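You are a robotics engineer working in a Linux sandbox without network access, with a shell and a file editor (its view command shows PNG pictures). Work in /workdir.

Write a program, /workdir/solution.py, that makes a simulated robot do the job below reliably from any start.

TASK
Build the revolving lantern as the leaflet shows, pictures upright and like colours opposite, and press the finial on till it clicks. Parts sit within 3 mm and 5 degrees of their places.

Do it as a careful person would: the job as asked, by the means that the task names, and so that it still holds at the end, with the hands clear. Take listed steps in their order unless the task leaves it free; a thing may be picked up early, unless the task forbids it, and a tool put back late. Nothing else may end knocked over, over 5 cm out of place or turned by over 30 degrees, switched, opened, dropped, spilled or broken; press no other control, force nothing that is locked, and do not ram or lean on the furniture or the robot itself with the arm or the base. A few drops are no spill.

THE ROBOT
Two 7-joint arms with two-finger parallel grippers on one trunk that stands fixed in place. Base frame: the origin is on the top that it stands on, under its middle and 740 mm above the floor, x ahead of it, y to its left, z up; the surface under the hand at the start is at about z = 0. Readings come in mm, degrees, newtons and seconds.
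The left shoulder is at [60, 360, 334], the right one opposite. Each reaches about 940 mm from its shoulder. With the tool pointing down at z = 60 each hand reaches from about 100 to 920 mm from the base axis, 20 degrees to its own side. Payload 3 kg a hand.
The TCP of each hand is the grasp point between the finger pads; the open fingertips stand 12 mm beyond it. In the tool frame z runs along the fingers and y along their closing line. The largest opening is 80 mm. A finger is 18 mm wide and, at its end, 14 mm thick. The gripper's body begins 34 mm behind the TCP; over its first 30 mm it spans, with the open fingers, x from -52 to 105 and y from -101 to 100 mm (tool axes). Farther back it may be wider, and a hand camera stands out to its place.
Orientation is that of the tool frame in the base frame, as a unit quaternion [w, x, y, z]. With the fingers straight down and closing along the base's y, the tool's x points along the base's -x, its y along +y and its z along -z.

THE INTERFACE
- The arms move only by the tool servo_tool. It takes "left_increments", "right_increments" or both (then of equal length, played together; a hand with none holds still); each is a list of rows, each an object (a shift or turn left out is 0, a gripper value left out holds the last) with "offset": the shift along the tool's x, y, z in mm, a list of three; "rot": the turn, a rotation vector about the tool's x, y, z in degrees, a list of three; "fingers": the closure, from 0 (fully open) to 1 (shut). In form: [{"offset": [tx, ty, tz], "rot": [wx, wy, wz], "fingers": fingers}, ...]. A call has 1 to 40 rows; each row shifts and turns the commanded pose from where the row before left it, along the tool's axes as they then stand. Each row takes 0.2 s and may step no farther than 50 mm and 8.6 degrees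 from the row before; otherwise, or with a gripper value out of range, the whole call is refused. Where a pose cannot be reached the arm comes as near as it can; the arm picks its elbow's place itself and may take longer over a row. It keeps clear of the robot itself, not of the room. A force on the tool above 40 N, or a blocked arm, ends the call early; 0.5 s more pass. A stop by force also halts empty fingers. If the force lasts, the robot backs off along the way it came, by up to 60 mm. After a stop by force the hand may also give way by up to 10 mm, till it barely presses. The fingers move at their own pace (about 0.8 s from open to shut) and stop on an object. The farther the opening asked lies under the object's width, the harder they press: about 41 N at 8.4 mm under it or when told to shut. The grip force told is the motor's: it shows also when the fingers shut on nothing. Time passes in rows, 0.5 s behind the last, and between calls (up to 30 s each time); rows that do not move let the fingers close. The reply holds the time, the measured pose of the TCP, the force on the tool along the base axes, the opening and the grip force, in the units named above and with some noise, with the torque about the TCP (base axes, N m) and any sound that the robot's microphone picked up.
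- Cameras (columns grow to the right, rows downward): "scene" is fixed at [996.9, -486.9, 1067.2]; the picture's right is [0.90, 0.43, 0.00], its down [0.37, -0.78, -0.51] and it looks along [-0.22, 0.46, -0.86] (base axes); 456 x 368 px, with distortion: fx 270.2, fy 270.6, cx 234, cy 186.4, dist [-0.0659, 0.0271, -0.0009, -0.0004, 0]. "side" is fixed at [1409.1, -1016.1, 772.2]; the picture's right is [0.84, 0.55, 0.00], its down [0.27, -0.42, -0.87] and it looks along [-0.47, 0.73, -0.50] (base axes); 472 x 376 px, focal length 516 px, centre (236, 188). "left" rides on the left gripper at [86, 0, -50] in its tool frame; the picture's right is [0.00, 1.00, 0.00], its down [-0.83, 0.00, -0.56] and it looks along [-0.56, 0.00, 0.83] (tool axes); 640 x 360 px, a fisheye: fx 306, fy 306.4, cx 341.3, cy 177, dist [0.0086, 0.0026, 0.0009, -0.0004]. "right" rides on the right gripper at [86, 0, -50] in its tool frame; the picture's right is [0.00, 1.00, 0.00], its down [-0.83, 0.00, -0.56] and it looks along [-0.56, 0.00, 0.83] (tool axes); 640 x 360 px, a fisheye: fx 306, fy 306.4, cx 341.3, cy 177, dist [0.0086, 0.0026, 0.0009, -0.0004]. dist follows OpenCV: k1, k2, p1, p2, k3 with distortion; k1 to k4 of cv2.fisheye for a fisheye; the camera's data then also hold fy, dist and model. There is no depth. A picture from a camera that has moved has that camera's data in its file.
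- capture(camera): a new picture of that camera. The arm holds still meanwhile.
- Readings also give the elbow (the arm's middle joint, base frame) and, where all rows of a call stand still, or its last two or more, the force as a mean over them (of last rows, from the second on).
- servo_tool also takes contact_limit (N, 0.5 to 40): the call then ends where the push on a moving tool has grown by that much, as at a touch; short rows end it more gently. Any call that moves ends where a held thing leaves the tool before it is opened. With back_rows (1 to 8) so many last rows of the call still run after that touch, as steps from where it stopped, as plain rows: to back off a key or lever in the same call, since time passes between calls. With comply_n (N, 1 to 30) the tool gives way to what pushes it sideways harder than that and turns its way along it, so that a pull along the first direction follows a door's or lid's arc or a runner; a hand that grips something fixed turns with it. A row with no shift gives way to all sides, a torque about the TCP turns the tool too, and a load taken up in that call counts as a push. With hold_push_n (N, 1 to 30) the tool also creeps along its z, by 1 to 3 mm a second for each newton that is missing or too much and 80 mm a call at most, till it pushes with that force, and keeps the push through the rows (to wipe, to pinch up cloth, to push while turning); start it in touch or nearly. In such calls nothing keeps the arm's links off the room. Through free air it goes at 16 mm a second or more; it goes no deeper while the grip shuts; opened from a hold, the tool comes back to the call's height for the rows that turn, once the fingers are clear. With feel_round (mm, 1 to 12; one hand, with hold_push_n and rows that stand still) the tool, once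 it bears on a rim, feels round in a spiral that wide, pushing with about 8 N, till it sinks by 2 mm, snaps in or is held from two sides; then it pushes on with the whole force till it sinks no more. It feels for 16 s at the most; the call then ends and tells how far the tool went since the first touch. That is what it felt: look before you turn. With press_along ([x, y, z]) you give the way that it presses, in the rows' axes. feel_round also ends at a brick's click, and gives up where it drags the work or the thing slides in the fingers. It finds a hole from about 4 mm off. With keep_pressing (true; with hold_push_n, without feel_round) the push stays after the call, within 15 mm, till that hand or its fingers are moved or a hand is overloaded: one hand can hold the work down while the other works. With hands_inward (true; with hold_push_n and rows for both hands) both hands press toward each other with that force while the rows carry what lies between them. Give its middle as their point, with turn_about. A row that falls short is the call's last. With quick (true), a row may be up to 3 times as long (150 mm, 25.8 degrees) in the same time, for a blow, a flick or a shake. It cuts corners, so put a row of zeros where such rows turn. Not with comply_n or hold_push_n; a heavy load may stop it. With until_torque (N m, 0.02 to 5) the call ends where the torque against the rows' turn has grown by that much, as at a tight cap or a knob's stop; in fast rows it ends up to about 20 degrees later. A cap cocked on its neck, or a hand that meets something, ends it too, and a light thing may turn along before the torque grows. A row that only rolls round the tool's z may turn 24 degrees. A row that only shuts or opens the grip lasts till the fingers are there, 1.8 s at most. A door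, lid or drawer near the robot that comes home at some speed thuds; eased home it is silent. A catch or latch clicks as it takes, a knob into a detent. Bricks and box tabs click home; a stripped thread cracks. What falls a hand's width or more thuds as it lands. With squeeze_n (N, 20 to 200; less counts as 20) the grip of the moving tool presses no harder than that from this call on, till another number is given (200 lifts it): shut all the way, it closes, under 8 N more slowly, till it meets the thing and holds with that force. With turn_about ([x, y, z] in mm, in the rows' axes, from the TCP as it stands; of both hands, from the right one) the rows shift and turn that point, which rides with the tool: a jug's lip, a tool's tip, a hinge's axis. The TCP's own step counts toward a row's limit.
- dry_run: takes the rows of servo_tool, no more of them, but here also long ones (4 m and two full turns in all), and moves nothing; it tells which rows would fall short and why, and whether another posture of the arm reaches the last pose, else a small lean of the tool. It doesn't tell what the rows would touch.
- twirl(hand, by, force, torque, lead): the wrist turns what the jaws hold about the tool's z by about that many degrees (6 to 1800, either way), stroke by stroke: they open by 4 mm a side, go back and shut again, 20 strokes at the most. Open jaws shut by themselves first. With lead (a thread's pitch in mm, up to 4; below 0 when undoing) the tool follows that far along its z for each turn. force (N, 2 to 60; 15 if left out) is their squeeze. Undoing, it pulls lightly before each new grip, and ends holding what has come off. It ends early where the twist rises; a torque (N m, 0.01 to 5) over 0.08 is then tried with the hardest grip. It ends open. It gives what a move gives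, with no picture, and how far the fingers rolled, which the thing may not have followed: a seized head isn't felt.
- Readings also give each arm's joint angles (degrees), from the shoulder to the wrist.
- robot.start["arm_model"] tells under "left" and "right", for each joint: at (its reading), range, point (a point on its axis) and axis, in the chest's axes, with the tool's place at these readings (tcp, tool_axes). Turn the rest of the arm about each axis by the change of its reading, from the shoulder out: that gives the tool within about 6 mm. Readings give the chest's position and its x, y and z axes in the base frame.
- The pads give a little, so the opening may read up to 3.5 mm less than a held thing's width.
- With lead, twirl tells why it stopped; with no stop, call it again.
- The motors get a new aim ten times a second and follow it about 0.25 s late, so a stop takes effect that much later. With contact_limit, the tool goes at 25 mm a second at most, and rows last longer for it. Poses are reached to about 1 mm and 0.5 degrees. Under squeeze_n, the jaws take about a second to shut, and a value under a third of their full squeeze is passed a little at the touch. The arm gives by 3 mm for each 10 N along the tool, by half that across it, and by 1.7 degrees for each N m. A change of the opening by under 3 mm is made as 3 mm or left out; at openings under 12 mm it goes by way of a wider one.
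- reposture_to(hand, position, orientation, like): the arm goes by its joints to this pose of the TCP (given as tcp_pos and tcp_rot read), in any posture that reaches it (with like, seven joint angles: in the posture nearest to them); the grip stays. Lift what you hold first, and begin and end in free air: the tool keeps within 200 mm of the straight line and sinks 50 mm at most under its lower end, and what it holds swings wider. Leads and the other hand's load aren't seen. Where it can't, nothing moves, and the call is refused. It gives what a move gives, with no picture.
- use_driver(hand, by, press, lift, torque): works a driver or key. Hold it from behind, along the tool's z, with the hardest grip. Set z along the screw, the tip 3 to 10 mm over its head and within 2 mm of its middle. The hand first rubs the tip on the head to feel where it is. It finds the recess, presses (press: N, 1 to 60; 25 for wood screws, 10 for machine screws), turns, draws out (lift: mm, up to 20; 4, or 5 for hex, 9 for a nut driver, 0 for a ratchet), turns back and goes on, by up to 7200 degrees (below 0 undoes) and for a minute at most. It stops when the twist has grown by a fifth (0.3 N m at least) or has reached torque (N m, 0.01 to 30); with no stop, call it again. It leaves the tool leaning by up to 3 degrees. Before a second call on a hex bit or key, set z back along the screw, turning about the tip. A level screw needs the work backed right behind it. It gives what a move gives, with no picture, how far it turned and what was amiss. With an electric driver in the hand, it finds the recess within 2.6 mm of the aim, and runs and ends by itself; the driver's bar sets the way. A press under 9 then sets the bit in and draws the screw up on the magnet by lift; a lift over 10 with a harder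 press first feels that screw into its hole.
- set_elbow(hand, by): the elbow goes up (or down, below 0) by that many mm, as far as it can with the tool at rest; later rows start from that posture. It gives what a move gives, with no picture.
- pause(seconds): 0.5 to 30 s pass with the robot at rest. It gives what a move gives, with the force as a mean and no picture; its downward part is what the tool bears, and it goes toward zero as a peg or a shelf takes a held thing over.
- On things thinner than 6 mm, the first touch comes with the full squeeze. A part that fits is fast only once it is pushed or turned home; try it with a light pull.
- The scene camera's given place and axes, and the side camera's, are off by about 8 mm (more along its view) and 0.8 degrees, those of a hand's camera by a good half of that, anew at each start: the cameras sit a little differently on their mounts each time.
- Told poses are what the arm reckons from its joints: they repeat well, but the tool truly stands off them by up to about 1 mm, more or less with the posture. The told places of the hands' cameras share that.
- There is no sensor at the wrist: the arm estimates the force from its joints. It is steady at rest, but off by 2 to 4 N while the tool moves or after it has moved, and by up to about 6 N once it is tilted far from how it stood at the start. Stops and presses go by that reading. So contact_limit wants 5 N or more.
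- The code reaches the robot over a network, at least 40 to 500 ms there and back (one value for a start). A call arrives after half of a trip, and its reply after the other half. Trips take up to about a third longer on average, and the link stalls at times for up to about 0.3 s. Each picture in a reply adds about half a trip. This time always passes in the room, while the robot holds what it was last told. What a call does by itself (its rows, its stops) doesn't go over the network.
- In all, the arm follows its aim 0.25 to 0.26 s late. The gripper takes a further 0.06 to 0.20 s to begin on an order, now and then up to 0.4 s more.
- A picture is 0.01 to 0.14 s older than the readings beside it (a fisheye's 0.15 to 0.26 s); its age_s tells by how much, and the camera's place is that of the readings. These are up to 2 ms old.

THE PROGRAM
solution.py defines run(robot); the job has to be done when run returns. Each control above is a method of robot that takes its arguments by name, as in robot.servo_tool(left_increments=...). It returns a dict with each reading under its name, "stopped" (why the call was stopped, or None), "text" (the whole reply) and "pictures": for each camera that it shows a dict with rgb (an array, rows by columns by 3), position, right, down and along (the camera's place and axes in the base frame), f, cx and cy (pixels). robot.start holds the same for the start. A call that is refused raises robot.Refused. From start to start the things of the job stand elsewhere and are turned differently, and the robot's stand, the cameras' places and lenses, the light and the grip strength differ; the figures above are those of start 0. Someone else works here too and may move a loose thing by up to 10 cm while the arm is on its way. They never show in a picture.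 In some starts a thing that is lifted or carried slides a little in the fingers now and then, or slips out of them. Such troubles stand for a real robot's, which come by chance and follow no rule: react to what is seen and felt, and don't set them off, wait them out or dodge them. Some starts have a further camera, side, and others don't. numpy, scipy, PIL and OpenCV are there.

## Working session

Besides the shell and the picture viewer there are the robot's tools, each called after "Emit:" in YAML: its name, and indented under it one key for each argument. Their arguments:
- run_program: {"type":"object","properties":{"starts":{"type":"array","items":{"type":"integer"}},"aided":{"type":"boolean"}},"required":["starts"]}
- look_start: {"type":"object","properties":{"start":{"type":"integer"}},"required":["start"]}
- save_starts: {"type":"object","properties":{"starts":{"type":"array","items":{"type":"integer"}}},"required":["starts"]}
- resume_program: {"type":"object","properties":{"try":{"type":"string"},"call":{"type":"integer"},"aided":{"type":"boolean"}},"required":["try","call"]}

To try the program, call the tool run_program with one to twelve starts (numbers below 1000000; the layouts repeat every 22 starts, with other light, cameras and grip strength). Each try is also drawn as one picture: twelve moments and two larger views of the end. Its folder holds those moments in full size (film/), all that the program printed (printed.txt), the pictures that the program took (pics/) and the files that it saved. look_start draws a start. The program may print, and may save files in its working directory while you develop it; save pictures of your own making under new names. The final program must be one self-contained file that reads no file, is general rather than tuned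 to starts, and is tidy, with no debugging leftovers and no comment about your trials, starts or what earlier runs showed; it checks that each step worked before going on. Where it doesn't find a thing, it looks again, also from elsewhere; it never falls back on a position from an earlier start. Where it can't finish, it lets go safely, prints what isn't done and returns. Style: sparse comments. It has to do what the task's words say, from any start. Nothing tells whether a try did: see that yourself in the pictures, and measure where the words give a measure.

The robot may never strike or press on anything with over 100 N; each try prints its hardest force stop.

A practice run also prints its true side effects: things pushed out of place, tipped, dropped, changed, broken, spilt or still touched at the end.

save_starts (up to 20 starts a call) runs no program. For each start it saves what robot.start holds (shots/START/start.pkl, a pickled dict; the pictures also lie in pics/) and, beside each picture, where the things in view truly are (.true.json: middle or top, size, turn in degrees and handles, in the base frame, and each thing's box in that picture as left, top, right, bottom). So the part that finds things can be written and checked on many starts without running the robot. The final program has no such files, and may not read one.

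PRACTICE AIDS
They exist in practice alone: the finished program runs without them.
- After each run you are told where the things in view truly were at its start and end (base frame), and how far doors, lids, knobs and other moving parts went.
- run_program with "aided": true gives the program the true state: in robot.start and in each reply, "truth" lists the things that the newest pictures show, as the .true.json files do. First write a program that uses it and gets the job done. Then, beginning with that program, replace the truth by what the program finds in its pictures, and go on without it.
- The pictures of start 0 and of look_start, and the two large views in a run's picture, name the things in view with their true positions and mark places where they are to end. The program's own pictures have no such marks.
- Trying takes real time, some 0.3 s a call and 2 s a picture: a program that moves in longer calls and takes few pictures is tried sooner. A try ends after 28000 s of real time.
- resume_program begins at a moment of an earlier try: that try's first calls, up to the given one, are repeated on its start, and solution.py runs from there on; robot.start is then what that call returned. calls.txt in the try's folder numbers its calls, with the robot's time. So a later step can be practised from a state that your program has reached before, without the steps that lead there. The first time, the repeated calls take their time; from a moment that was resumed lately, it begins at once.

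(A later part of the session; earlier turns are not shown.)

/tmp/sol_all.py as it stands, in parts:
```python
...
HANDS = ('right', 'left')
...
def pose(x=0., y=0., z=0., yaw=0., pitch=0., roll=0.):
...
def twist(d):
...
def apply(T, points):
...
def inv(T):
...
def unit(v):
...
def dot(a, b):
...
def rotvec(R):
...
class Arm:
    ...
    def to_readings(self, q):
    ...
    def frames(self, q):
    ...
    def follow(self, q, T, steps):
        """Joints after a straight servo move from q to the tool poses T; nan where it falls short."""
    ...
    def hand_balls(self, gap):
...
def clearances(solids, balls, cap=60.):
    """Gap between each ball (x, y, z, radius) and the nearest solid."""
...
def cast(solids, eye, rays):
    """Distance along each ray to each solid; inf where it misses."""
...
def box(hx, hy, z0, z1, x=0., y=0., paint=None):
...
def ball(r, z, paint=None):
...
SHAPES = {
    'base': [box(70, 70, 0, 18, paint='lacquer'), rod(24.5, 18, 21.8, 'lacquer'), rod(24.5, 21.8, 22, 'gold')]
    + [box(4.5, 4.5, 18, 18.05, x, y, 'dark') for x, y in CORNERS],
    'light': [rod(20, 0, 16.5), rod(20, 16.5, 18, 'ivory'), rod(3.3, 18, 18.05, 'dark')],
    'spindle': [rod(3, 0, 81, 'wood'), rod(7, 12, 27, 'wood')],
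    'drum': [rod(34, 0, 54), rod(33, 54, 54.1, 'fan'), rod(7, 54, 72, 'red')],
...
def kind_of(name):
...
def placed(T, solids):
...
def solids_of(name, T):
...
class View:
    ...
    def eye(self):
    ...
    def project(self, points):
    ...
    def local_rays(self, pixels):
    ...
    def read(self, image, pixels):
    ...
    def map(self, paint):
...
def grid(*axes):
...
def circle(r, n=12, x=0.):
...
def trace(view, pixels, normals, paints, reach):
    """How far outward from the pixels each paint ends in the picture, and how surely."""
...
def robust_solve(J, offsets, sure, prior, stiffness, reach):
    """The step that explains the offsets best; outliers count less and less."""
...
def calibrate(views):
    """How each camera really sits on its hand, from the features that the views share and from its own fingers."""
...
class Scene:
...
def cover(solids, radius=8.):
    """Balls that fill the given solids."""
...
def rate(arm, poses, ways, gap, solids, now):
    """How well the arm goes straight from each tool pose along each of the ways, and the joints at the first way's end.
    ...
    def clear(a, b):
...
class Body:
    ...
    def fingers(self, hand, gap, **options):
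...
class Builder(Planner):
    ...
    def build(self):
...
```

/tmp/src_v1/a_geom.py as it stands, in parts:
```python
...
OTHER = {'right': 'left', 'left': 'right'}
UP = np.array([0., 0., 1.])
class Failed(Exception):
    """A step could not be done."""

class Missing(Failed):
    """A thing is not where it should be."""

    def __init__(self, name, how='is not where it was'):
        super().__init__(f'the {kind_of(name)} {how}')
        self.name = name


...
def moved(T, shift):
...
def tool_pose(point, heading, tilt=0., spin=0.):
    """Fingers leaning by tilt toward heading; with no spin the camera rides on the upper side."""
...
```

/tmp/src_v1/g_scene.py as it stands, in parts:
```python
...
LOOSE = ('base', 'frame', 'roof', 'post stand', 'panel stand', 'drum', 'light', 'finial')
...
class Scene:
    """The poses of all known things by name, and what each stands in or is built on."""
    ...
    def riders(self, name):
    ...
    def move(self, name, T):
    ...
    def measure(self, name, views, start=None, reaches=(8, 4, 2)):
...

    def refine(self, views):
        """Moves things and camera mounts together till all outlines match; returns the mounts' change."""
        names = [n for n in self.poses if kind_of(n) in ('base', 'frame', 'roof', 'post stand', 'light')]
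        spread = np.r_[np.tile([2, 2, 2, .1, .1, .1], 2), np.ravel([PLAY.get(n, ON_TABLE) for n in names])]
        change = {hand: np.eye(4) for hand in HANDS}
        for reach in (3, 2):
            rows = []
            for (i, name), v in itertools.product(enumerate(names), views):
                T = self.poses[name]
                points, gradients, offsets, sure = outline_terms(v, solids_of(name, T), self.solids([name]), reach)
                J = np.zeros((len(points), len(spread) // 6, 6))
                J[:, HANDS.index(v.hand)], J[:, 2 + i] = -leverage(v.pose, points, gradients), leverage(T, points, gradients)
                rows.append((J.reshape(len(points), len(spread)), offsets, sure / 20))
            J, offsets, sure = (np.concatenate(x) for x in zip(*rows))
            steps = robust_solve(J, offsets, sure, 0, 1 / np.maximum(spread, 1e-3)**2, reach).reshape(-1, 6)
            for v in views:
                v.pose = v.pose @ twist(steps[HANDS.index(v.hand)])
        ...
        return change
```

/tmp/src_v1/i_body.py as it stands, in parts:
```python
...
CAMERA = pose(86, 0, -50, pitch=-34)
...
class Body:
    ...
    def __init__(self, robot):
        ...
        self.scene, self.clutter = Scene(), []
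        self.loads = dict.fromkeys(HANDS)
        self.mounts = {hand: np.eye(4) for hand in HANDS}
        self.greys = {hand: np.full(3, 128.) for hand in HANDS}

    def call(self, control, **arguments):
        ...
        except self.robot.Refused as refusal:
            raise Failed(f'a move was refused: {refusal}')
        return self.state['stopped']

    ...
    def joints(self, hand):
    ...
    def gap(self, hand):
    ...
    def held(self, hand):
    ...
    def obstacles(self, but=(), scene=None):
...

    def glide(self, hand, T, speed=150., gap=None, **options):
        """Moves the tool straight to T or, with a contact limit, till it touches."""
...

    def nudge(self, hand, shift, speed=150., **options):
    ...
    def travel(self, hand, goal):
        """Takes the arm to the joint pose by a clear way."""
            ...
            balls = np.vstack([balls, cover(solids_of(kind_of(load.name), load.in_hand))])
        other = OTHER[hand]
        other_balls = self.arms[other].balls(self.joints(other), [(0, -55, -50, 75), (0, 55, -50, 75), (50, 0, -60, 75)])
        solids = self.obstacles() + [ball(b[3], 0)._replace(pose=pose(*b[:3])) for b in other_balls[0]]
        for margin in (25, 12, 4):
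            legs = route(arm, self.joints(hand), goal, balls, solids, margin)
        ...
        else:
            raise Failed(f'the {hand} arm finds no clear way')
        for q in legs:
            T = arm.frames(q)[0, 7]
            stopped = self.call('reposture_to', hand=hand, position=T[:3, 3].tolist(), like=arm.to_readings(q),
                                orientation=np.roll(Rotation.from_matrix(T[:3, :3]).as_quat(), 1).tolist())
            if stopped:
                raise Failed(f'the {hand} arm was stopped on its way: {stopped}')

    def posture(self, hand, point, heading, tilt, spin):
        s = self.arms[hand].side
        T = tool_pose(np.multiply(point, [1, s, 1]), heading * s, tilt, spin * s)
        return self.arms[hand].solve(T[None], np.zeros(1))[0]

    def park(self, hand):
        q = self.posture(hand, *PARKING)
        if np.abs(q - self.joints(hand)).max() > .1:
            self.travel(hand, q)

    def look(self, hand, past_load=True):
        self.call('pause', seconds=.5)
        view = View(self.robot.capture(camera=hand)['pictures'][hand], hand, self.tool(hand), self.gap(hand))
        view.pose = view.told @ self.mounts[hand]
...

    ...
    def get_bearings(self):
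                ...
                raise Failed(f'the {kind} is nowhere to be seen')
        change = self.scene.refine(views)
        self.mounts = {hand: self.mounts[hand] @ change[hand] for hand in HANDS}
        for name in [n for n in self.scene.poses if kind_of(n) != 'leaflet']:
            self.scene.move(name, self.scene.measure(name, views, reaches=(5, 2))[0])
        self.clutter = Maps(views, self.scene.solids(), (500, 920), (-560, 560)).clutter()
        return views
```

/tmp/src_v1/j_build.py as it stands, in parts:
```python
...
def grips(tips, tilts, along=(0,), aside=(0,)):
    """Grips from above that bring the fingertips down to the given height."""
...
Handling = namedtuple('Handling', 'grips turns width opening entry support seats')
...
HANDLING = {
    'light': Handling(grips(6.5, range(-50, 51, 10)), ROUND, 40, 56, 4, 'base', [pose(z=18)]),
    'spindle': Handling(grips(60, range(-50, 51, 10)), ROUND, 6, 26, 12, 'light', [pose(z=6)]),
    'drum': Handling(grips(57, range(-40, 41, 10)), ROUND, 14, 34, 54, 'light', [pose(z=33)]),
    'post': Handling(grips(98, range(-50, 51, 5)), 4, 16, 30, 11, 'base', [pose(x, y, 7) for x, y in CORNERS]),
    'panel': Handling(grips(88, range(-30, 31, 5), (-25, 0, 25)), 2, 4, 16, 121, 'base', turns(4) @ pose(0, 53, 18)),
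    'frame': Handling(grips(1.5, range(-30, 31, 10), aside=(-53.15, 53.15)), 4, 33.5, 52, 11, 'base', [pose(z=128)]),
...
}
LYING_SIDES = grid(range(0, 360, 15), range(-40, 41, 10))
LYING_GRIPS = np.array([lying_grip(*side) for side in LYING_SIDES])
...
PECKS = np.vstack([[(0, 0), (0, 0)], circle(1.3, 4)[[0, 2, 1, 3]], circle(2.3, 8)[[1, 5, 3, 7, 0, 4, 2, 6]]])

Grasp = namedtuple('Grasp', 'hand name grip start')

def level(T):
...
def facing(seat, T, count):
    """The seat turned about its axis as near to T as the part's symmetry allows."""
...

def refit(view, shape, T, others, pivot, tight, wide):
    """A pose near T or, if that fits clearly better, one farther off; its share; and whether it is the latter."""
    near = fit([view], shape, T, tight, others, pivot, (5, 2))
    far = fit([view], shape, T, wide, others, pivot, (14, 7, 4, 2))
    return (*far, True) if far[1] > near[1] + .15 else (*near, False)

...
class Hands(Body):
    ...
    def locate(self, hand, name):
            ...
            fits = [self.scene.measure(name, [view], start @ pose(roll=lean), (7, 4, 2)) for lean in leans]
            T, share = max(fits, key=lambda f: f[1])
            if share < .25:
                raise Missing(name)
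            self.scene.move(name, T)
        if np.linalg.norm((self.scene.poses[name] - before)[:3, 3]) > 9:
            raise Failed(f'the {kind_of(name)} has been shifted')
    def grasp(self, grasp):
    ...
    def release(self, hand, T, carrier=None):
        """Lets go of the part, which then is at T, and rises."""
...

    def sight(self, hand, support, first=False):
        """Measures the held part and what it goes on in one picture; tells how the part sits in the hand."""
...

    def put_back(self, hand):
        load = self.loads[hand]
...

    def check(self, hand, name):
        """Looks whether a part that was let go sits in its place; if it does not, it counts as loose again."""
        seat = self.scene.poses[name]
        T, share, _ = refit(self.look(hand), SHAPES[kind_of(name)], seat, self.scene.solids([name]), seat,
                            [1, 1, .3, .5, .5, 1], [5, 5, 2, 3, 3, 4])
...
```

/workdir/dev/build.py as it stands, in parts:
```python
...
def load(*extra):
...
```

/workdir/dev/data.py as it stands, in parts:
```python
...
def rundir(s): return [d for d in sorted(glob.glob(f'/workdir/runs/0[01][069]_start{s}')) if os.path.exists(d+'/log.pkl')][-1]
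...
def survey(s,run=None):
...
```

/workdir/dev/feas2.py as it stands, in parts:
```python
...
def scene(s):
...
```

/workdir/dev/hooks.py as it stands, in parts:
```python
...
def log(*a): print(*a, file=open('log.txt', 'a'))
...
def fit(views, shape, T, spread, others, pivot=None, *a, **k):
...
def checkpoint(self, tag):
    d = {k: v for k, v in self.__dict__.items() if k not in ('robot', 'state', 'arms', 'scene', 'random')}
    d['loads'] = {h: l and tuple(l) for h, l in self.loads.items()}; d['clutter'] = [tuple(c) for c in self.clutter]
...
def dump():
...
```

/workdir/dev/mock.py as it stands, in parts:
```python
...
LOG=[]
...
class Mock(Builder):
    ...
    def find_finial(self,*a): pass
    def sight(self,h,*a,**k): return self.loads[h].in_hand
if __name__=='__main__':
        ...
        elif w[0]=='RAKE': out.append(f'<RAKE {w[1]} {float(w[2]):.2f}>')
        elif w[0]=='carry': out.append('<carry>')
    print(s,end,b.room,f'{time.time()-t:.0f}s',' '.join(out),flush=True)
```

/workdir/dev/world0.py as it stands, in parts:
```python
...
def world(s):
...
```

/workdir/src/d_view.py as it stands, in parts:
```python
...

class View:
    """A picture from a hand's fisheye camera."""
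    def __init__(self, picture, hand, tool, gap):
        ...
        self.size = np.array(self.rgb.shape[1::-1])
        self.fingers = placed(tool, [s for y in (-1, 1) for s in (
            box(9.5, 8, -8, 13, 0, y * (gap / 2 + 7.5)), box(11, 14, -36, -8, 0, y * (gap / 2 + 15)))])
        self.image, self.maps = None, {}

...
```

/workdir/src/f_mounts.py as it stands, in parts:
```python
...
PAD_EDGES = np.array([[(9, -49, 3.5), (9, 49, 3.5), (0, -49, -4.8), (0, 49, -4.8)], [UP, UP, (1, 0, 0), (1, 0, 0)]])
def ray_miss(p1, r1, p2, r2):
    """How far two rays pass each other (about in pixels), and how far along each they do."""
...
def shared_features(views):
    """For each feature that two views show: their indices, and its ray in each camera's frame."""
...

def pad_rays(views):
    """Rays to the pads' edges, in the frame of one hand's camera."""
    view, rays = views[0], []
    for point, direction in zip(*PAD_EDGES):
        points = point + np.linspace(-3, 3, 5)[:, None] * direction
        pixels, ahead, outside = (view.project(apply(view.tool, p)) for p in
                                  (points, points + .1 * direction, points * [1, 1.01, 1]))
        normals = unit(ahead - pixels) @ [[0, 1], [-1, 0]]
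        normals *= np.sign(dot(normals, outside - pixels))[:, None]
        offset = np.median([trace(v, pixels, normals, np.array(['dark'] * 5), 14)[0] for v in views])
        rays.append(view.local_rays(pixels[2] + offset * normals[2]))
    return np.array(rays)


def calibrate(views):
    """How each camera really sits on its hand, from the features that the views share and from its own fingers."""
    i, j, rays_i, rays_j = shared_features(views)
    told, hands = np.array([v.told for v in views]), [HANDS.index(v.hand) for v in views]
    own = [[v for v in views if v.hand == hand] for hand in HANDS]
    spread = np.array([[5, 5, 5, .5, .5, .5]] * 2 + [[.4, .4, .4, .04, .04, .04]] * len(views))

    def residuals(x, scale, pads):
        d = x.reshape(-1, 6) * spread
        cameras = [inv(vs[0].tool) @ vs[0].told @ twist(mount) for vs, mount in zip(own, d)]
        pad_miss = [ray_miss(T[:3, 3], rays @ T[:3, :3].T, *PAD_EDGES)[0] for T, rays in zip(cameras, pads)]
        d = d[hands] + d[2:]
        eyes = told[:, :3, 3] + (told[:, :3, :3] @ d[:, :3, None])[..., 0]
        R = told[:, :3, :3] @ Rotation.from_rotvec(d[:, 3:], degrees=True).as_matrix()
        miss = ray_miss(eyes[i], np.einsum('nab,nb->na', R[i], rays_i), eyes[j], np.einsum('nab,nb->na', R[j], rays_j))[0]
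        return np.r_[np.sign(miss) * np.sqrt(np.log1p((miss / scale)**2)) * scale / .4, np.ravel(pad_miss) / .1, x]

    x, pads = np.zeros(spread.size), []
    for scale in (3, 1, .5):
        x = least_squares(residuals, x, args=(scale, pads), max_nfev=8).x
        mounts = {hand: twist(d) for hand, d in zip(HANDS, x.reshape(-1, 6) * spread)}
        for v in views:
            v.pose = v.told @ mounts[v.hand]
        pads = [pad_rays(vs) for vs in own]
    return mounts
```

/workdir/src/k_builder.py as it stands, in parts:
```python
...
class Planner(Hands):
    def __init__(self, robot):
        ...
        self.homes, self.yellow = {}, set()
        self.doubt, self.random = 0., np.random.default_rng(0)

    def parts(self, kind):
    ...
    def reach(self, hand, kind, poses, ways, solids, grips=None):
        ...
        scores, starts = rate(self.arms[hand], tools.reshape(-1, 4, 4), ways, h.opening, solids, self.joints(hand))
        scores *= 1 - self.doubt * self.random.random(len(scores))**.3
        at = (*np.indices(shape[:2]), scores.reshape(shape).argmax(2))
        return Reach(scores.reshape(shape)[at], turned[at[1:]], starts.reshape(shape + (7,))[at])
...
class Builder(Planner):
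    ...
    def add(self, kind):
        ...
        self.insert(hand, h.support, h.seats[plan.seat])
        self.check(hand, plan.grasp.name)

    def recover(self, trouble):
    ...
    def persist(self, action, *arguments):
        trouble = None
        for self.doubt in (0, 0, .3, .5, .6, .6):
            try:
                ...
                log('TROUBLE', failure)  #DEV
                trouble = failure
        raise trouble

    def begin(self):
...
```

```bash
cd /workdir && sed -i 's/np.tile(\[2, 2, 2, .1, .1, .1\], 2)/np.tile(MS, 2)/' src/g_scene.py && cat > dev/det4.py <<'EOF'
import build,sys; sol=build.load()
from data import *
from world0 import world
import time
E={}
for s in map(int,sys.argv[1:]):
    V=survey(s); W=world(s); S=Scene(); S.poses,S.carriers=pickle.load(open(rundir(s)+'/scene.pkl','rb')); R={}
    def ev(tag):
        for k in LOOSE[:-1]:
            T,sh=S.measure(k,V,reaches=(4,2)); S.move(k,T); X=W[k][1]
            if k=='frame': T=T@pose(z=6); X=X@pose(z=6)
            E.setdefault(tag,[]).append(np.r_[(T-X)[:2,3],sh])
        return np.mean(E[tag][-7:],0)[2].round(2)
    o=[ev('old')]; M=pickle.load(open(rundir(s)+'/M3.pkl','rb')); M2=pickle.load(open(rundir(s)+'/M2.pkl','rb'))
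    for v in V: v.pose=v.told@M[v.hand]
    o.append(ev('new')); sol.MS=[.1,.1,.1,.3,.3,.3]; ch=S.refine(V); o.append(ev('new+rot')); 
    v6=lambda c:np.r_[c[:3,3],rotvec(c[:3,:3])].round(2)
    print(s,*o,*[v6(inv(M2[h])@M[h]) for h in HANDS],*[v6(c)[3:] for c in ch.values()])
pickle.dump(E,open(f'/tmp/E{sys.argv[1]}.pkl','wb'))
EOF
cat > dev/par.sh <<'EOF'
#!/bin/bash
export OMP_NUM_THREADS=1 OPENBLAS_NUM_THREADS=1; cd /workdir/dev
python $1 0 1 2 3 4 5 6 7 8 9 10 > /tmp/a.txt 2>&1 & sleep 2; python $1 11 12 13 14 15 16 17 18 19 20 21 > /tmp/b.txt 2>&1; wait; cat /tmp/a.txt /tmp/b.txt
EOF
chmod +x dev/par.sh; cat > dev/est.py <<'EOF'
import pickle,numpy as np
np.set_printoptions(precision=3,suppress=True)
a,b=(pickle.load(open(f'/tmp/E{s}.pkl','rb')) for s in (0,11))
for k in a: e=np.array(a[k]+b[k]); print(k,e.mean(0),e.std(0),abs(e).max(0))
EOF
dev/par.sh det4.py | tr -s ' '; python dev/est.py
```

```text
0 0.81 0.38 0.48 [10.43 1.92 -6.28 0.49 -1.07 5.79] [ 0.52 -0.32 0.92 -0.09 -0.19 0.64] [-0.13 0.05 -0.07] [ 0.07 0.13 -0.55]
1 0.76 0.74 0.74 [-0.38 0.53 -0.12 0.04 0.03 -0. ] [-0.36 1.25 0.14 0.06 0.02 -0.04] [0.03 0.02 0.13] [ 0. -0.02 -0.1 ]
2 0.75 0.74 0.75 [-1.08 -0.53 0.79 -0.02 0.05 -0.09] [-0.52 -0.78 -0.7 -0.03 0.03 -0.08] [-0.03 0.06 0.03] [-0.07 0.01 0.1 ]
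3 0.63 0.74 0.75 [-0.99 0.48 -1.11 -0.01 0.05 -0.13] [-0.84 1.82 -3.31 0.05 0.07 -0.16] [-0.09 0.07 -0.03] [-0.06 -0.05 0.17]
4 0.79 0.56 0.59 [-1.31 0.01 -0.66 -0.11 0.06 -0.16] [ 3.23 -4.36 -9.84 -0.22 -0.19 -0.32] [0.04 0.07 0.16] [ 0.15 -0.15 0.18]
5 0.84 0.83 0.86 [-0.81 0.2 -0.3 0.02 0.04 -0.03] [-0.39 0.91 -0.04 0.05 0.02 -0.04] [-0.08 0.06 -0.04] [-0.01 0.04 0.06]
6 0.77 0.38 0.46 [ 0.39 -1. 1.71 -0.02 -0.19 0.41] [-1.01 -8.95 -5.67 -0.35 0.62 3.28] [-0.06 0.14 -0.4 ] [-0.13 0.14 -0.12]
7 0.73 0.76 0.77 [-0.3 0.29 -0.32 0.02 0. -0.07] [ 0.9 1. -0.84 0.05 -0.03 -0.02] [-0.01 0.05 0.11] [-0.02 -0. 0.09]
8 0.77 0.39 0.41 [-0.03 -0.75 1.11 -0.01 0.03 -0.15] [-6.83 0.65 -4.97 -0.52 -0.68 -7.6 ] [-0.12 0.02 -0.01] [ 0.07 0.06 -0.01]
9 0.83 0.82 0.83 [-0.49 -0.66 0.1 -0.04 0.03 -0.07] [-1.04 0.29 -0.22 0. 0.05 -0.09] [-0.08 0.04 0.08] [0.06 0. 0.12]
10 0.76 0.85 0.84 [-0.05 1.62 -1.74 0.04 0.01 0.01] [ 0.4 1.18 -1.91 0.02 -0.03 -0.03] [ 0.02 0.01 -0.07] [-0.04 0.03 0.04]
11 0.74 0.77 0.78 [-0.46 0.44 -0.18 0.03 0.02 -0.01] [-0.5 0.93 -0.36 0.07 0.04 -0.03] [-0.08 0.03 0.01] [-0.07 -0.01 0.04]
12 0.86 0.83 0.85 [-0.56 0.38 0.43 0.04 0.04 -0.04] [-0.94 -0.04 0.59 0. 0.04 -0.05] [ 0. -0. 0.12] [0.01 0.06 0.07]
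13 0.83 0.84 0.85 [-0.65 -0.14 1.17 0.01 0.03 -0.05] [-0.84 -0.03 0.19 0.02 0.04 -0.05] [ 0. 0.06 -0.04] [-0.01 0.03 0.03]
14 0.8 0.79 0.8 [-0.26 -2.13 -0.18 -0.14 0. 0.03] [ 0.15 -0.7 -1.21 -0.05 -0.01 -0.01] [-0.08 0.04 -0.07] [-0.04 0.05 -0.08]
15 0.76 0.76 0.76 [ 0.09 -0.47 2.11 0.04 0. 0.02] [ 0.29 0.3 2.63 0.06 -0.02 -0.02] [-0.04 0. 0.06] [0.02 0.04 0.18]
16 0.79 0.77 0.78 [-0.74 -0.52 0.24 -0.02 0.03 -0.02] [-0.86 1.04 -0.88 0.06 0.05 -0.04] [-0.06 0.06 -0.01] [-0.02 0.07 0.05]
17 0.68 0.69 0.74 [-0.69 0.59 0.67 0.03 0.05 0.01] [-0.65 0.42 -2.1 0. 0.02 -0. ] [-0.09 0.12 -0.06] [-0.09 -0.01 -0.06]
18 0.7 0.75 0.77 [-0.54 -0.52 0.7 -0. 0.02 -0.01] [ 0.67 -0.17 1.78 0.01 -0.04 0.03] [0. 0.04 0.08] [ 0.07 -0.02 0.01]
19 0.83 0.85 0.86 [-0.25 -0.63 0.67 -0.02 0. -0.01] [ 0.21 -0.5 0.15 -0.02 -0.01 -0.02] [-0. 0.03 0.07] [0.01 0.04 0.04]
20 0.73 0.76 0.76 [-0.15 1.05 -1.51 0.06 0.02 -0.03] [-0.36 1.75 0.04 0.08 0.02 -0.04] [-0.04 -0.03 0.04] [0.01 0.03 0.01]
21 0.77 0.76 0.76 [-0.34 0.36 -0.62 0.03 0.03 0.03] [-0.05 0.75 0.71 0.04 -0. -0. ] [-0.06 0. -0.02] [-0.08 0.03 0. ]
old [ 0.185 -0.039  0.77 ] [0.995 0.98  0.105] [2.898 2.598 0.952]
new [0.044 0.029 0.717] [1.141 1.179 0.168] [4.969 6.967 0.946]
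new+rot [-0.053 -0.058  0.736] [1.034 1.243 0.156] [3.533 8.8   0.953]
```

```bash
cd /workdir/dev && cat > t6.py <<'EOF'
import build; sol=build.load()
from data import *
np.set_printoptions(precision=2,suppress=True,linewidth=200)
_t=sol.trace; O=[]
def tr(*a): r=_t(*a); O.append(r[0]); return r
sol.trace=tr
_p=sol.pad_rays
def pr(vs):
    O.clear(); r=_p(vs); o=np.array(O).reshape(4,-1); c=inv(vs[0].told)@vs[0].pose
    print(vs[0].hand,c[:3,3],np.median(o,1),np.percentile(o,10,1),np.percentile(o,90,1)); return r
sol.pad_rays=pr
for s in (0,4):
    V=survey(s); print([ (inv(v.told)@v.pose)[:3,3] for v in (V[0],V[-1])])
    for v in V: v.pose=v.told
    calibrate(V)
EOF
python t6.py
```

```text
[array([-0.49,  1.9 ,  5.36]), array([-3.2 ,  1.65,  1.81])]
right [-0.43  5.65  0.81] [-2.43 -1.83  9.18 -7.91] [-14.15 -14.25 -12.54 -13.8 ] [10.85  5.21 13.91 11.79]
left [-1.29  1.57 -2.59] [-1.5  10.94  5.94 -1.48] [-2.48 -0.68  5.76 -7.48] [-1.29 11.45  6.11  2.71]
right [3.   4.4  0.48] [ -2.18  -6.04  10.89 -12.61] [ -7.87 -13.75  10.8  -13.07] [ -1.96   4.47  11.69 -10.83]
left [-0.6   3.56 -0.25] [-3.    2.7   3.71 11.39] [ -3.52 -13.75   3.46  -8.75] [-2.8   3.44  3.86 14.1 ]
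right [ 9.96  3.79 -0.89] [ -1.76 -13.07   3.15  -3.5 ] [ -1.93 -14.25   2.74  -4.42] [-1.49  2.5   3.55 -1.95]
left [-2.68  1.33  2.73] [0.05 0.86 0.06 2.88] [-0.51  0.63 -0.11  2.75] [0.18 1.   0.26 2.93]
[array([-2.34, -0.74, -1.03]), array([-4.77,  1.29,  5.84])]
right [-1.99  1.01 -3.31] [-4.48  2.89  1.31  7.33] [-4.66  1.83  1.18  7.14] [-4.36  3.1   1.58  7.49]
left [-1.85  2.44 -0.29] [-8.44 -4.99 -1.1   0.3 ] [ -8.53  -9.17  -1.33 -12.84] [-8.39  7.51  0.37  0.67]
right [-3.4  -0.76 -1.73] [ 0.14  0.08 -0.06  0.2 ] [ 0.06 -0.07 -0.19  0.09] [0.27 0.23 0.01 0.32]
left [-2.37 -0.98 -2.64] [-0.32 -7.16  0.13 -0.39] [ -0.42 -14.12   0.04 -13.51] [-0.18  0.2   0.3   1.54]
right [-3.65 -0.74 -1.68] [ 0.07  0.04 -0.    0.13] [-0.05 -0.09 -0.15  0.01] [0.16 0.18 0.04 0.24]
left [-1.54 -3.04 -3.99] [ 0.8  -7.13 -1.06  2.4 ] [  0.68  -8.04  -1.13 -12.72] [ 0.89  4.46 -0.91 13.16]
```

```bash
cd /workdir && python - <<'EOF'
p='src/f_mounts.py'; s=open(p).read()
i=s.index('def pad_rays'); 
s=s[:i]+'''def pad_rays(views):
    """Rays to the pads' edges, in the frame of one hand's camera."""
    view, (middles, directions) = views[0], PAD_EDGES
    points = middles[:, None] + np.linspace(-5, 5, 7)[:, None] * directions[:, None]
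    brightness = np.log(np.median([v.image.mean(2) for v in views], 0) + .05)

    def pixels(p):
        return view.project(apply(view.tool, p))

    shifts = grid(*[np.arange(-10, 10.1, .7)] * 3)[:, None]
    inside, outside = (view.read(brightness, pixels(points.reshape(-1, 3) * [1, k, 1] + shifts)) for k in (.985, 1.015))
    points = points + shifts[np.minimum(outside - inside, .7).sum(1).argmax()]
    normals = unit(pixels(points + .1 * directions[:, None]) - pixels(points)) @ [[0, 1], [-1, 0]]
    normals *= np.sign(dot(normals, pixels(points * [1, 1.01, 1]) - pixels(points)))[..., None]
    offsets = [np.median([trace(v, p, n, np.full(7, 'dark'), 3)[0] for v in views]) for p, n in zip(pixels(points), normals)]
    return view.local_rays(pixels(points[:, 3]) + normals[:, 3] * np.c_[offsets])


def calibrate(views):
    """How each camera really sits on its hand, from the features that the views share and from its own fingers."""
    i, j, rays_i, rays_j = shared_features(views)
    told, hands = np.array([v.told for v in views]), [HANDS.index(v.hand) for v in views]
    own = [[v for v in views if v.hand == hand] for hand in HANDS]
    pads = [pad_rays(vs) for vs in own]
    spread = np.array([[5, 5, 5, .5, .5, .5]] * 2 + [[.4, .4, .4, .04, .04, .04]] * len(views))

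    def misses(x):
        d = x.reshape(-1, 6) * spread
        cameras = [inv(vs[0].tool) @ vs[0].told @ twist(mount) for vs, mount in zip(own, d)]
        at_pads = [ray_miss(T[:3, 3], rays @ T[:3, :3].T, *PAD_EDGES)[0] for T, rays in zip(cameras, pads)]
        d = d[hands] + d[2:]
        eyes = told[:, :3, 3] + (told[:, :3, :3] @ d[:, :3, None])[..., 0]
        R = told[:, :3, :3] @ Rotation.from_rotvec(d[:, 3:], degrees=True).as_matrix()
        a, b = np.einsum('nab,nb->na', R[i], rays_i), np.einsum('nab,nb->na', R[j], rays_j)
        return np.r_[np.ravel(at_pads), ray_miss(eyes[i], a, eyes[j], b)[0]]

    x, weights = np.zeros(spread.size), np.r_[np.full(8, 100.), np.full(len(i), 6.)]
    for reach in (20, 5, 2.5):
        now = misses(x)
        J = np.array([misses(x + .01 * e) - now for e in np.eye(len(x))]).T / .01
        x += robust_solve(J, -now, weights, x, np.ones(len(x)), reach)
    return {hand: twist(d) for hand, d in zip(HANDS, x.reshape(-1, 6) * spread)}
'''
open(p,'w').write(s)
EOF
cd dev; sed -i "s/o=\[ev('old')\]; M=pickle.load(open(rundir(s)+'\/M3.pkl','rb'));/o=[ev('old')]; [setattr(v,'pose',v.told) for v in V]; t=time.time(); M=calibrate(V); o.append(round(time.time()-t,1)); pickle.dump(M,open(rundir(s)+'\/M3.pkl','wb'));/" det4.py;  ./par.sh det4.py | tr -s ' '; python est.py
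```

```text
0 0.81 2.6 0.87 0.86 [-0.5 -1.23 1.9 -0.04 0.03 -0.03] [-0.8 -0.22 1.62 0.02 0.04 -0.05] [-0.02 0.05 0.01] [-0.03 0.03 0.04]
1 0.76 3.0 0.74 0.74 [-0.35 0.5 -0.11 0.02 0.01 0.02] [-0.4 1.25 0.15 0.05 0.03 -0.06] [0.04 0.03 0.11] [ 0.01 -0.03 -0.09]
2 0.75 3.2 0.74 0.75 [-1.08 -0.55 0.79 -0.03 0.06 -0.07] [-0.5 -0.77 -0.72 -0.02 0.03 -0.07] [-0.02 0.05 0.02] [-0.09 0.01 0.09]
3 0.63 3.4 0.74 0.75 [-1.03 0.47 -1.13 -0.01 0.06 -0.14] [-0.87 1.78 -3.32 0.04 0.07 -0.15] [-0.09 0.06 -0.01] [-0.06 -0.05 0.16]
4 0.79 3.4 0.76 0.78 [-1.31 0.18 -0.7 -0.01 0.09 -0.08] [-2. 1.09 -1.52 0.07 0.11 -0.08] [-0.03 0.06 0.06] [ 0.05 -0.04 0.17]
5 0.84 4.7 0.84 0.86 [-0.88 0.21 -0.31 0.02 0.06 -0.06] [-0.44 0.88 -0.04 0.04 0.04 -0.04] [-0.08 0.04 -0. ] [-0.01 0.03 0.06]
6 0.77 2.6 0.78 0.78 [-0.3 -0.97 1.72 -0.02 0.01 0.03] [ 1.01 -0.1 0.92 0.02 -0.05 0.04] [-0.09 0.02 0.03] [-0.04 0.01 0.02]
7 0.73 3.1 0.76 0.77 [-0.3 0.28 -0.32 0.02 0.01 -0.08] [ 0.92 1.01 -0.84 0.06 -0.03 -0.01] [-0.01 0.04 0.11] [-0.03 -0. 0.08]
8 0.77 2.2 0.77 0.76 [ 0.18 -0.87 1.14 -0.08 -0.02 0.01] [ 0.16 -2.18 0.33 -0.17 0.02 -0.04] [-0.03 0.04 -0.04] [-0.08 0.01 0.08]
9 0.83 2.9 0.83 0.83 [-0.51 -0.72 0.1 -0.06 0.03 -0.07] [-1.03 0.33 -0.23 0.03 0.05 -0.08] [-0.06 0.04 0.08] [0.04 0. 0.11]
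10 0.76 3.1 0.85 0.84 [-0.04 1.64 -1.72 0.05 0.01 0.03] [ 0.36 1.16 -1.92 0.02 -0.01 -0.04] [ 0.01 0.01 -0.09] [-0.03 0.02 0.05]
11 0.74 4.1 0.77 0.78 [-0.48 0.44 -0.18 0.04 0.03 -0.02] [-0.53 0.96 -0.38 0.09 0.04 -0.03] [-0.08 0.03 0.02] [-0.09 -0.02 0.03]
12 0.86 2.7 0.84 0.86 [-0.46 0.42 0.4 0.06 0.01 0. ] [-0.95 -0. 0.58 0.02 0.05 -0.04] [-0.02 0.01 0.08] [-0. 0.06 0.06]
13 0.83 4.3 0.85 0.84 [-0.7 -0.1 1.15 0.04 0.05 -0.07] [-0.88 -0. 0.18 0.03 0.05 -0.07] [-0.02 0.05 -0.02] [-0.03 0.03 0.05]
14 0.8 3.0 0.8 0.8 [-0.27 -2.18 -0.18 -0.17 0.01 0.01] [ 0.14 -0.75 -1.22 -0.07 -0.01 -0.03] [-0.07 0.04 -0.05] [-0.03 0.05 -0.06]
15 0.76 4.0 0.76 0.76 [ 0.12 -0.47 2.11 0.04 -0. 0.04] [ 0.34 0.29 2.63 0.05 -0.03 0.01] [-0.04 0. 0.04] [0.02 0.05 0.16]
16 0.79 2.8 0.77 0.78 [-0.78 -0.53 0.26 -0.03 0.04 -0.03] [-0.88 1.11 -0.91 0.09 0.06 -0.03] [-0.05 0.05 -0. ] [-0.05 0.06 0.04]
17 0.68 3.1 0.69 0.74 [-0.69 0.6 0.65 0.03 0.05 0.02] [-0.66 0.43 -2.1 0.01 0.03 0. ] [-0.09 0.12 -0.07] [-0.09 -0.02 -0.06]
18 0.7 2.9 0.75 0.77 [-0.5 -0.53 0.69 0. 0. 0.02] [ 0.65 -0.13 1.78 0.03 -0.03 0.05] [0. 0.04 0.05] [ 0.05 -0.03 -0.01]
19 0.83 2.9 0.85 0.86 [-0.24 -0.64 0.69 -0.04 -0. -0.01] [ 0.2 -0.52 0.15 -0.03 -0. -0.03] [0.01 0.03 0.07] [0.01 0.04 0.05]
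20 0.73 3.2 0.76 0.76 [-0.15 1.04 -1.53 0.06 0.02 -0.03] [-0.38 1.76 0.05 0.09 0.02 -0.04] [-0.04 -0.03 0.03] [0.01 0.03 0.01]
21 0.77 1.7 0.76 0.77 [-0.37 0.32 -0.61 0.01 0.03 0.01] [-0.04 0.72 0.69 0.03 -0.01 -0. ] [-0.05 0. 0. ] [-0.07 0.04 -0. ]
old [ 0.185 -0.039  0.77 ] [0.995 0.98  0.105] [2.898 2.598 0.952]
new [0.13  0.016 0.784] [0.918 0.942 0.094] [2.576 3.592 0.952]
new+rot [ 0.022 -0.032  0.793] [0.945 0.9   0.093] [2.889 3.78  0.957]
```

```bash
cd /workdir && python - <<'EOF'
def sub(p,*pairs):
    s=open(p).read()
    for a,b in zip(pairs[::2],pairs[1::2]):
        assert s.count(a)==1,(p,a,s.count(a)); s=s.replace(a,b)
    open(p,'w').write(s)
s=open('src/g_scene.py').read(); open('src/g_scene.py','w').write(s[:s.index('\n    def refine')])
sub('src/i_body.py',
'''        change = self.scene.refine(views)
        self.mounts = {hand: self.mounts[hand] @ change[hand] for hand in HANDS}
        for name in [n for n in self.scene.poses if kind_of(n) != 'leaflet']:
            self.scene.move(name, self.scene.measure(name, views, reaches=(5, 2))[0])
''','',
'''        other = OTHER[hand]
        other_balls = self.arms[other].balls(self.joints(other), [(0, -55, -50, 75), (0, 55, -50, 75), (50, 0, -60, 75)])
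        solids = self.obstacles() + [ball(b[3], 0)._replace(pose=pose(*b[:3])) for b in other_balls[0]]
''','''        solids, self.aims[hand] = self.obstacles() + self.bulk(OTHER[hand], self.joints(OTHER[hand])), goal
''',
'''        for q in legs:
            T = arm.frames(q)[0, 7]
            stopped = self.call('reposture_to', hand=hand, position=T[:3, 3].tolist(), like=arm.to_readings(q),
                                orientation=np.roll(Rotation.from_matrix(T[:3, :3]).as_quat(), 1).tolist())
            if stopped:
                raise Failed(f'the {hand} arm was stopped on its way: {stopped}')
''','''        for q in legs:
            self.swing(hand, q)

    def swing(self, hand, q, halvings=3):
        """Goes straight to a joint pose; a way that is refused as a whole is taken in halves."""
        T = self.arms[hand].frames(q)[0, 7]
        try:
            stopped = self.call('reposture_to', hand=hand, position=T[:3, 3].tolist(), like=self.arms[hand].to_readings(q),
                                orientation=np.roll(Rotation.from_matrix(T[:3, :3]).as_quat(), 1).tolist())
        except Refusal:
            log('NOTE refused', halvings)  #DEV
            if not halvings:
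                raise
            self.swing(hand, (self.joints(hand) + q) / 2, halvings - 1)
            return self.swing(hand, q, halvings - 1)
        if stopped:
            raise Failed(f'the {hand} arm was stopped on its way: {stopped}')
''',
"raise Failed(f'a move was refused: {refusal}')","raise Refusal(f'a move was refused: {refusal}')",
'''    def glide(self''','''    def bulk(self, hand, q, margin=0.):
        """Solids that cover an arm and its hand."""
        balls = self.arms[hand].balls(q, [(0, -55, -50, 75), (0, 55, -50, 75), (50, 0, -60, 75)]).reshape(-1, 4)
        return [ball(r + margin, 0)._replace(pose=pose(x, y, z)) for x, y, z, r in balls]

    def glide(self''',
"        self.loads = dict.fromkeys(HANDS)\n","        self.loads, self.aims = dict.fromkeys(HANDS), {}\n",
'''    def look(self, hand, past_load=True):
        self.call('pause', seconds=.5)
''','''    def look(self, hand, past_load=True, settle=True):
        if settle:
            self.call('pause', seconds=.5)
''')
sub('src/a_geom.py','class Missing(Failed):','''class Refusal(Failed):
    """The robot would not make a move."""


class Missing(Failed):''')
sub('src/j_build.py',
"LYING_SIDES = grid(range(0, 360, 15), range(-40, 41, 10))","LYING_SIDES = grid([yaw for yaw in range(0, 360, 15) if yaw % 180 not in (45, 60, 120, 135)], range(-40, 41, 10))",
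"Handling(grips(88, range(-30, 31, 5), (-25, 0, 25)), 2, 4, 16,","Handling(grips(88, range(-30, 31, 5), (-25, 0, 25)), 2, 4, 15,",
"Grasp = namedtuple","""# Tool poses whose camera looks at the origin from all sides, and the boxes by which a hand hides things.
LOOKOUTS = np.array([pose(yaw=side) @ tool_pose(apply(pose(pitch=rise), (-far, 0, 0)), pan, 90 - rise, 180) @ inv(CAMERA)
                     for side, rise, far, pan in grid(range(0, 360, 15), (20, 30, 40, 50), (270, 340, 420), (-30, 0, 30))])
PALM = [box(30, 101, -115, -34), box(35, 22, -95, -42, 75)]

Grasp = namedtuple""",
'''def refit(view, shape,''','''def refit(views, shape,''',
"near = fit([view], shape","near = fit(views, shape","far = fit([view], shape","far = fit(views, shape",
'''            T, share = max(fits, key=lambda f: f[1])
            if share < .25:
                raise Missing(name)
            self.scene.move(name, T)
''','''            self.scene.move(name, max(fits + [(start, .25)], key=lambda f: f[1])[0])
''')
s=open('src/j_build.py').read()
i,j=s.index('    def sight('),s.index('    def put_back')
s=s[:i]+'''    def post_witness(self, hand, seat):
        """Brings the other hand's camera to where it shows the held part and its seat from the side, if it can."""
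        other, tool, kind = OTHER[hand], self.tool(hand), kind_of(self.loads[hand].name)
        now = self.joints(hand)[None]
        seated = self.arms[hand].follow(now, moved(tool, (seat - self.held(hand))[:3, 3])[None], 6)
        busy = self.bulk(hand, np.vstack([now, seated[~np.isnan(seated[:, 0])]]), 25)
        middle = tool[:3, 3] * [1, 1, .5]
        tools = moved(LOOKOUTS, middle)
        scores, starts = rate(self.arms[other], tools, [0 * UP], self.gap(other), self.obstacles() + busy, self.joints(other))
        screens = self.scene.solids() + placed(tool, PALM + finger_boxes(self.gap(hand)))
        targets = [cover(solids_of(kind, self.held(hand)))[:, :3], apply(pose(*seat[:2, 3], 20), np.c_[circle(70), [0] * 12])]
        for k in np.flatnonzero(scores):
            eye = (tools[k] @ CAMERA)[:3, 3]
            shown = [np.mean(cast(screens, eye, unit(p - eye)).min(0) > np.linalg.norm(p - eye, axis=1)) for p in targets]
            scores[k] *= np.prod(shown) * (.2 + abs(unit(middle - eye) @ tool[:3, 1])) * 300 / np.linalg.norm(middle - eye)
        for k in np.argsort(-scores)[:min(3, (scores > .05).sum())]:
            log('NOTE witness', round(scores[k], 2), (tools[k] @ CAMERA)[:3, 3] - middle)  #DEV
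            try:
                self.travel(other, starts[k])
                return [other]
            except NoWay:
                continue
        return []

    def watch(self, hands, whole, but=(), first=False):
        """Pictures from the hands that agree on where the lantern or a stand is; this is measured anew."""
        scene, views = self.scene, [self.look(hand, past_load=False, settle=hand == hands[0]) for hand in hands]
        firm = [whole] + [n for n in scene.riders(whole) if kind_of(n) in ('post', 'frame', 'roof') and n not in but]
        shape = [s for n in firm for s in solids_of(n, inv(scene.poses[whole]) @ scene.poses[n])]
        others, load = scene.solids(firm), self.loads[hands[0]]
        others += solids_of(load.name, self.held(hands[0])) if load else []
        wide, start = [6, 6, 1, .2, .2, 6], level(scene.poses[whole])
        start[2, 3] *= not first
        found, share, _ = refit(views[:1], shape, start, others, start, wide if first else [.5, .5, .4, .1, .1, .3], wide)
        if first and share < .3:
            raise Missing(whole)
        scene.move(whole, level(found))
        for view in views[1:]:
            view.fingers += views[0].fingers + placed(views[0].tool, PALM)
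            seen, share = fit([view], shape, found, [1.5, 1.5, 1.5, .15, .15, .15], others, reaches=(5, 3, 2))
            if share > .3:
                view.pose = found @ inv(seen) @ view.pose
        return views

    def sight(self, hands, support, first=False):
        """Measures the held part and what it goes on in the same pictures; tells how the part sits in the hand."""
        hand, scene = hands[0], self.scene
        name, whole = self.loads[hand].name, scene.carriers.get(support, support)
        views = self.watch(hands, whole, first=first)
        T, _, slid = refit(views, SHAPES[kind_of(name)], self.held(hand), scene.solids(), self.tool(hand),
                           [.7, .4, .7, .3, .7, .3], [4, .5, 4, .3, 5, .3])
        if slid:
            log('NOTE slid')  #DEV
            self.loads[hand] = self.loads[hand]._replace(in_hand=inv(self.tool(hand)) @ T)
        if first and support != whole:
            scene.poses[support] = fit(views, SHAPES[support], scene.poses[support], [.7, .7, .3, 0, 0, .5],
                                       scene.solids([support]) + solids_of(name, T), reaches=(4, 2))[0]
        return inv(self.tool(hand)) @ T

    def insert(self, hand, support, seat):
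        """Brings the held part from over its seat down into it, lets go and checks it."""
        name, whole = self.loads[hand].name, self.scene.carriers.get(support, support)
        h, hands = HANDLING[kind_of(name)], [hand] + self.post_witness(hand, self.scene.poses[support] @ seat)

        def goal(rise, aside=(0, 0)):
            T = facing(level(self.scene.poses[support]) @ seat, self.held(hand), h.turns)
            return moved(T @ inv(in_hand), [*aside, rise])

        def short():
            return (self.tool(hand) - goal(0))[2, 3]

        def entered():
            return short() < .85 * h.entry - 1

        in_hand = self.sight(hands, support, first=True)
        self.glide(hand, goal(h.entry + 9), 40)
        in_hand, pushes = self.sight(hands, support), 0
        for aside in PECKS:
            aside = aside * (not entered())
            self.glide(hand, goal(min(short(), h.entry) + 3, aside), 15)
            self.glide(hand, goal(-5, aside), 15, contact_limit=6)
            in_hand = self.sight(hands, support)
            log('   SHORT', name, short(), (self.tool(hand) - goal(0))[:2, 3])  #DEV
            if entered() and (1.5 < short() < 12 or name == 'finial'):
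                self.nudge(hand, -(short() + 8) * UP, 10, contact_limit=30 if name == 'finial' else 12)
                in_hand, pushes = self.sight(hands, support), pushes + 1
                log('   PUSHED', name, short(), (self.tool(hand) - goal(0))[:2, 3])  #DEV
            if short() < 2.4:
                self.release(hand, goal(0) @ in_hand, whole)
                return self.check(hands, name)
            if pushes > 3:
                break
        raise Failed(f'the {kind_of(name)} does not go into its place')

'''+s[j:]
s=s.replace('''    def check(self, hand, name):''','''    def check(self, hands, name):''').replace('''        seat = self.scene.poses[name]
        T, share, _ = refit(self.look(hand), SHAPES''','''        views = self.watch(hands, self.scene.carriers[name], [name])
        seat = self.scene.poses[name]
        T, share, _ = refit(views, SHAPES''')
open('src/j_build.py','w').write(s)
sub('src/d_view.py','''        self.fingers = placed(tool, [s for y in (-1, 1) for s in (
            box(9.5, 8, -8, 13, 0, y * (gap / 2 + 7.5)), box(11, 14, -36, -8, 0, y * (gap / 2 + 15)))])
''','''        self.fingers = placed(tool, finger_boxes(gap))
''','class View:','''def finger_boxes(gap):
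    return [s for y in (-1, 1) for s in (box(9.5, 8, -8, 13, 0, y * (gap / 2 + 7.5)),
                                         box(11, 14, -36, -8, 0, y * (gap / 2 + 15)))]


class View:''')
sub('src/a_geom.py','class Missing(Failed):','''class NoWay(Failed):
    """No clear way leads to a pose."""


class Missing(Failed):''')
sub('src/i_body.py',"raise Failed(f'the {hand} arm finds no clear way')","raise NoWay(f'the {hand} arm finds no clear way')")
sub('src/k_builder.py',"        self.check(hand, plan.grasp.name)\n","",
"        self.doubt, self.random = 0., np.random.default_rng(0)\n","        self.unlucky = []\n",
"        scores *= 1 - self.doubt * self.random.random(len(scores))**.3\n","""        for side, q in self.unlucky:
            scores *= 1 - .7 * (side == hand) * np.exp(-dot(starts - q, starts - q) / .3)
""",
"        for self.doubt in (0, 0, .3, .5, .6, .6):","        for _ in range(6):",
"                trouble = failure\n","                trouble = failure\n                self.unlucky += self.aims.items()\n",
"        trouble = None\n","        trouble, self.unlucky = None, []\n")
EOF
sed -i "s/ not in ('robot', 'state', 'arms', 'scene', 'random')/ not in ('robot', 'state', 'arms', 'scene')/" dev/hooks.py
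sed -i "s/def sight(self,h,\*a,\*\*k): return self.loads\[h\].in_hand/def sight(self,h,*a,**k): return self.loads[h[0]].in_hand/; s/        elif w\[0\]=='carry'/        elif w[:2]==['NOTE','witness']: out.append('w'+w[2].lstrip('0'))\n        elif w[0]=='carry'/" dev/mock.py
grep -n "def scene" -A12 dev/feas2.py; dev/mk.sh 0 1 5 8 | cut -c1-900
```

```text
5:def scene(s):
6-    S=Scene(); S.poses,S.carriers=pickle.load(open(rundir(s)+'/scene.pkl','rb'))
7-    y=max(S.poses[f'leaflet#{i}'][1,3] for i in (0,1)); S.poses['leaflet#2']=pose(551,y+490)
8-    return S
9-def low(t): return 12*np.cos(np.radians(t))+9*np.sin(np.radians(t))
10-def which(S,balls):
11-    best=(99,)
12-    for k in list(S.poses)+['table']:
13-        d=clearances([TABLE] if k=='table' else solids_of(kind_of(k),S.poses[k]),balls)
14-        if d.min()<best[0]: best=(round(float(d.min())),k[:9],int(d.argmin()))
15-    return best
16-def best(S,name,h,TT,info):
17-    A=ARM[h]; sw=np.arange(-80,81,10.); so=S.solids()+[TABLE]
0 ok (12, '   SHORT finial -5') 48s <RAKE finial 0.07> <STROKE 0.22 [-38.64 -10.35 0. ]> w.39 <carry> lil30:.56 w.45 spl-10:.78 w.71 drl0:.96 w.85 pol0:.83 w.53 pol10:.89 <TROUBLE the right arm finds no clear way> pol0:.9 <TROUBLE the right arm finds no clear way> pol10:.88 w.5 pol0:.95 w.58 pol-5:.95 w.55 <DRAG panel stand panel#1 left [39. 7. 0.] 0.042 0.003 0.95> <DRAG base post#2 left [39. 9. 0.] 0.269 0.066 0.97> pal-10:.58 w.44 pal0:.72 w.44 pal-10:.85 w.34 pal0:.89 w.53 frr0:.94 w.3 ror0:.97 w.3 fir65:.77 w.25
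1 ok (12, 'DRAG post stand po') 43s lir10:.89 w.56 spr30:.79 w.75 drl20:.88 w.99 <DRAG post stand post#0 left [18. -0. -0.] 0.376 0.003 0.82> pol20:.83 w.44 pol35:.63 w.63 pol0:.9 w.61 pol-5:.96 w.45 <DRAG base post#1 left [-34. 22. 0.] 0.244 0.007 0.99> pal30:.5 w.38 pal-5:.82 w.74 pal5:.89 w.53 pal0:.92 w.24 <carry> <carry> frr20:.81 w.33 ror0:.96 w.33 <carry> <carry> fir65:.85 w.28
5 ok (13, 'JOB light left 0 0') 17s <carry> lil-20:.52 w.66 spr30:.83 w.67 drl-10:.67 w.73 pol-5:.91 w.5 por30:.76 w.37 pol-5:.87 w.61 pol5:.91 w.32 pal30:.66 w.44 pal20:.74 w.75 pal0:.91 w.53 pal0:.91 w.24 frr0:.95 w.26 ror0:.96 w.26 fir70:.7 w.27
8 ok (9, 'JOB post#2 left 2 ') 67s <carry> <carry> lil0:.94 w.67 spl-20:.77 w.61 w.58 w.57 drl20:.89 w.92 <DRAG post stand post#0 left [ 15. -37. 0.] 0.002 0.0 0.63> pol10:.9 w.44 pol20:.78 w.45 pol5:.52 w.49 pol5:.8 w.45 w.45 w.44 <DRAG panel stand panel#2 left [-40. -2. 0.] 0.056 0.004 0.96> pal0:.58 w.52 pal10:.76 w.64 pal0:.93 w.68 pal5:.89 w.56 frr0:.92 w.44 ror10:.94 w.36 fil65:.8 w.41
```

```bash
cd /workdir/dev && cat > t7.py <<'EOF'
from mock import *
import traceback
b=Mock(int(sys.argv[1]))
def rec(t): raise t
b.recover=rec
_t=b.travel
def tr(h,g):
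    try: _t(h,g)
    except NoWay:
        traceback.print_stack(limit=4); A=b.arms[h]; o=OTHER[h]; print(LOG[-2:],b.tool(h)[:3,3],b.tool(o)[:3,3],A.to_readings(b.q[h]),A.frames(g)[0,7,:3,3])
        for q in (b.q[h],g): B=A.balls(q,A.hand_balls(b.gap(h))); print(clearances(b.obstacles(),B).min(),clearances(b.bulk(o,b.q[o]),B).min())
        sys.exit()
b.travel=tr
b.build()
EOF
python t7.py 0 2>&1 | cut -c1-400
```

```text
  File "/workdir/dev/mock.py", line 38, in grasp
    def grasp(self,g): self.target=g.name; super().grasp(g)
  File "/tmp/sol_all.py", line 1157, in grasp
    self.park(OTHER[hand])
  File "/tmp/sol_all.py", line 1020, in park
    self.travel(hand, q)
  File "/workdir/dev/t7.py", line 10, in tr
    traceback.print_stack(limit=4); A=b.arms[h]; o=OTHER[h]; print(LOG[-2:],b.tool(h)[:3,3],b.tool(o)[:3,3],A.to_readings(b.q[h]),A.frames(g)[0,7,:3,3])
["PLANS [('post#0', 'l', 1, 0.89), ('post#1', 'l', 2, 0.93), ('post#2', 'l', 3, 0.95)]", 'JOB post#0 left 1 0.89 tilt 10'] [297.59 149.7  205.39] [531.37 100.22 157.  ] [63.8972086439569, 7.661851807409174, -0.0010776140042786301, 134.89825154489407, -72.32700675207326, 20.12298289584828, 99.78280360199983] [ 520. -470.  440.]
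48.529922 48.707554
60.0 60.0
```

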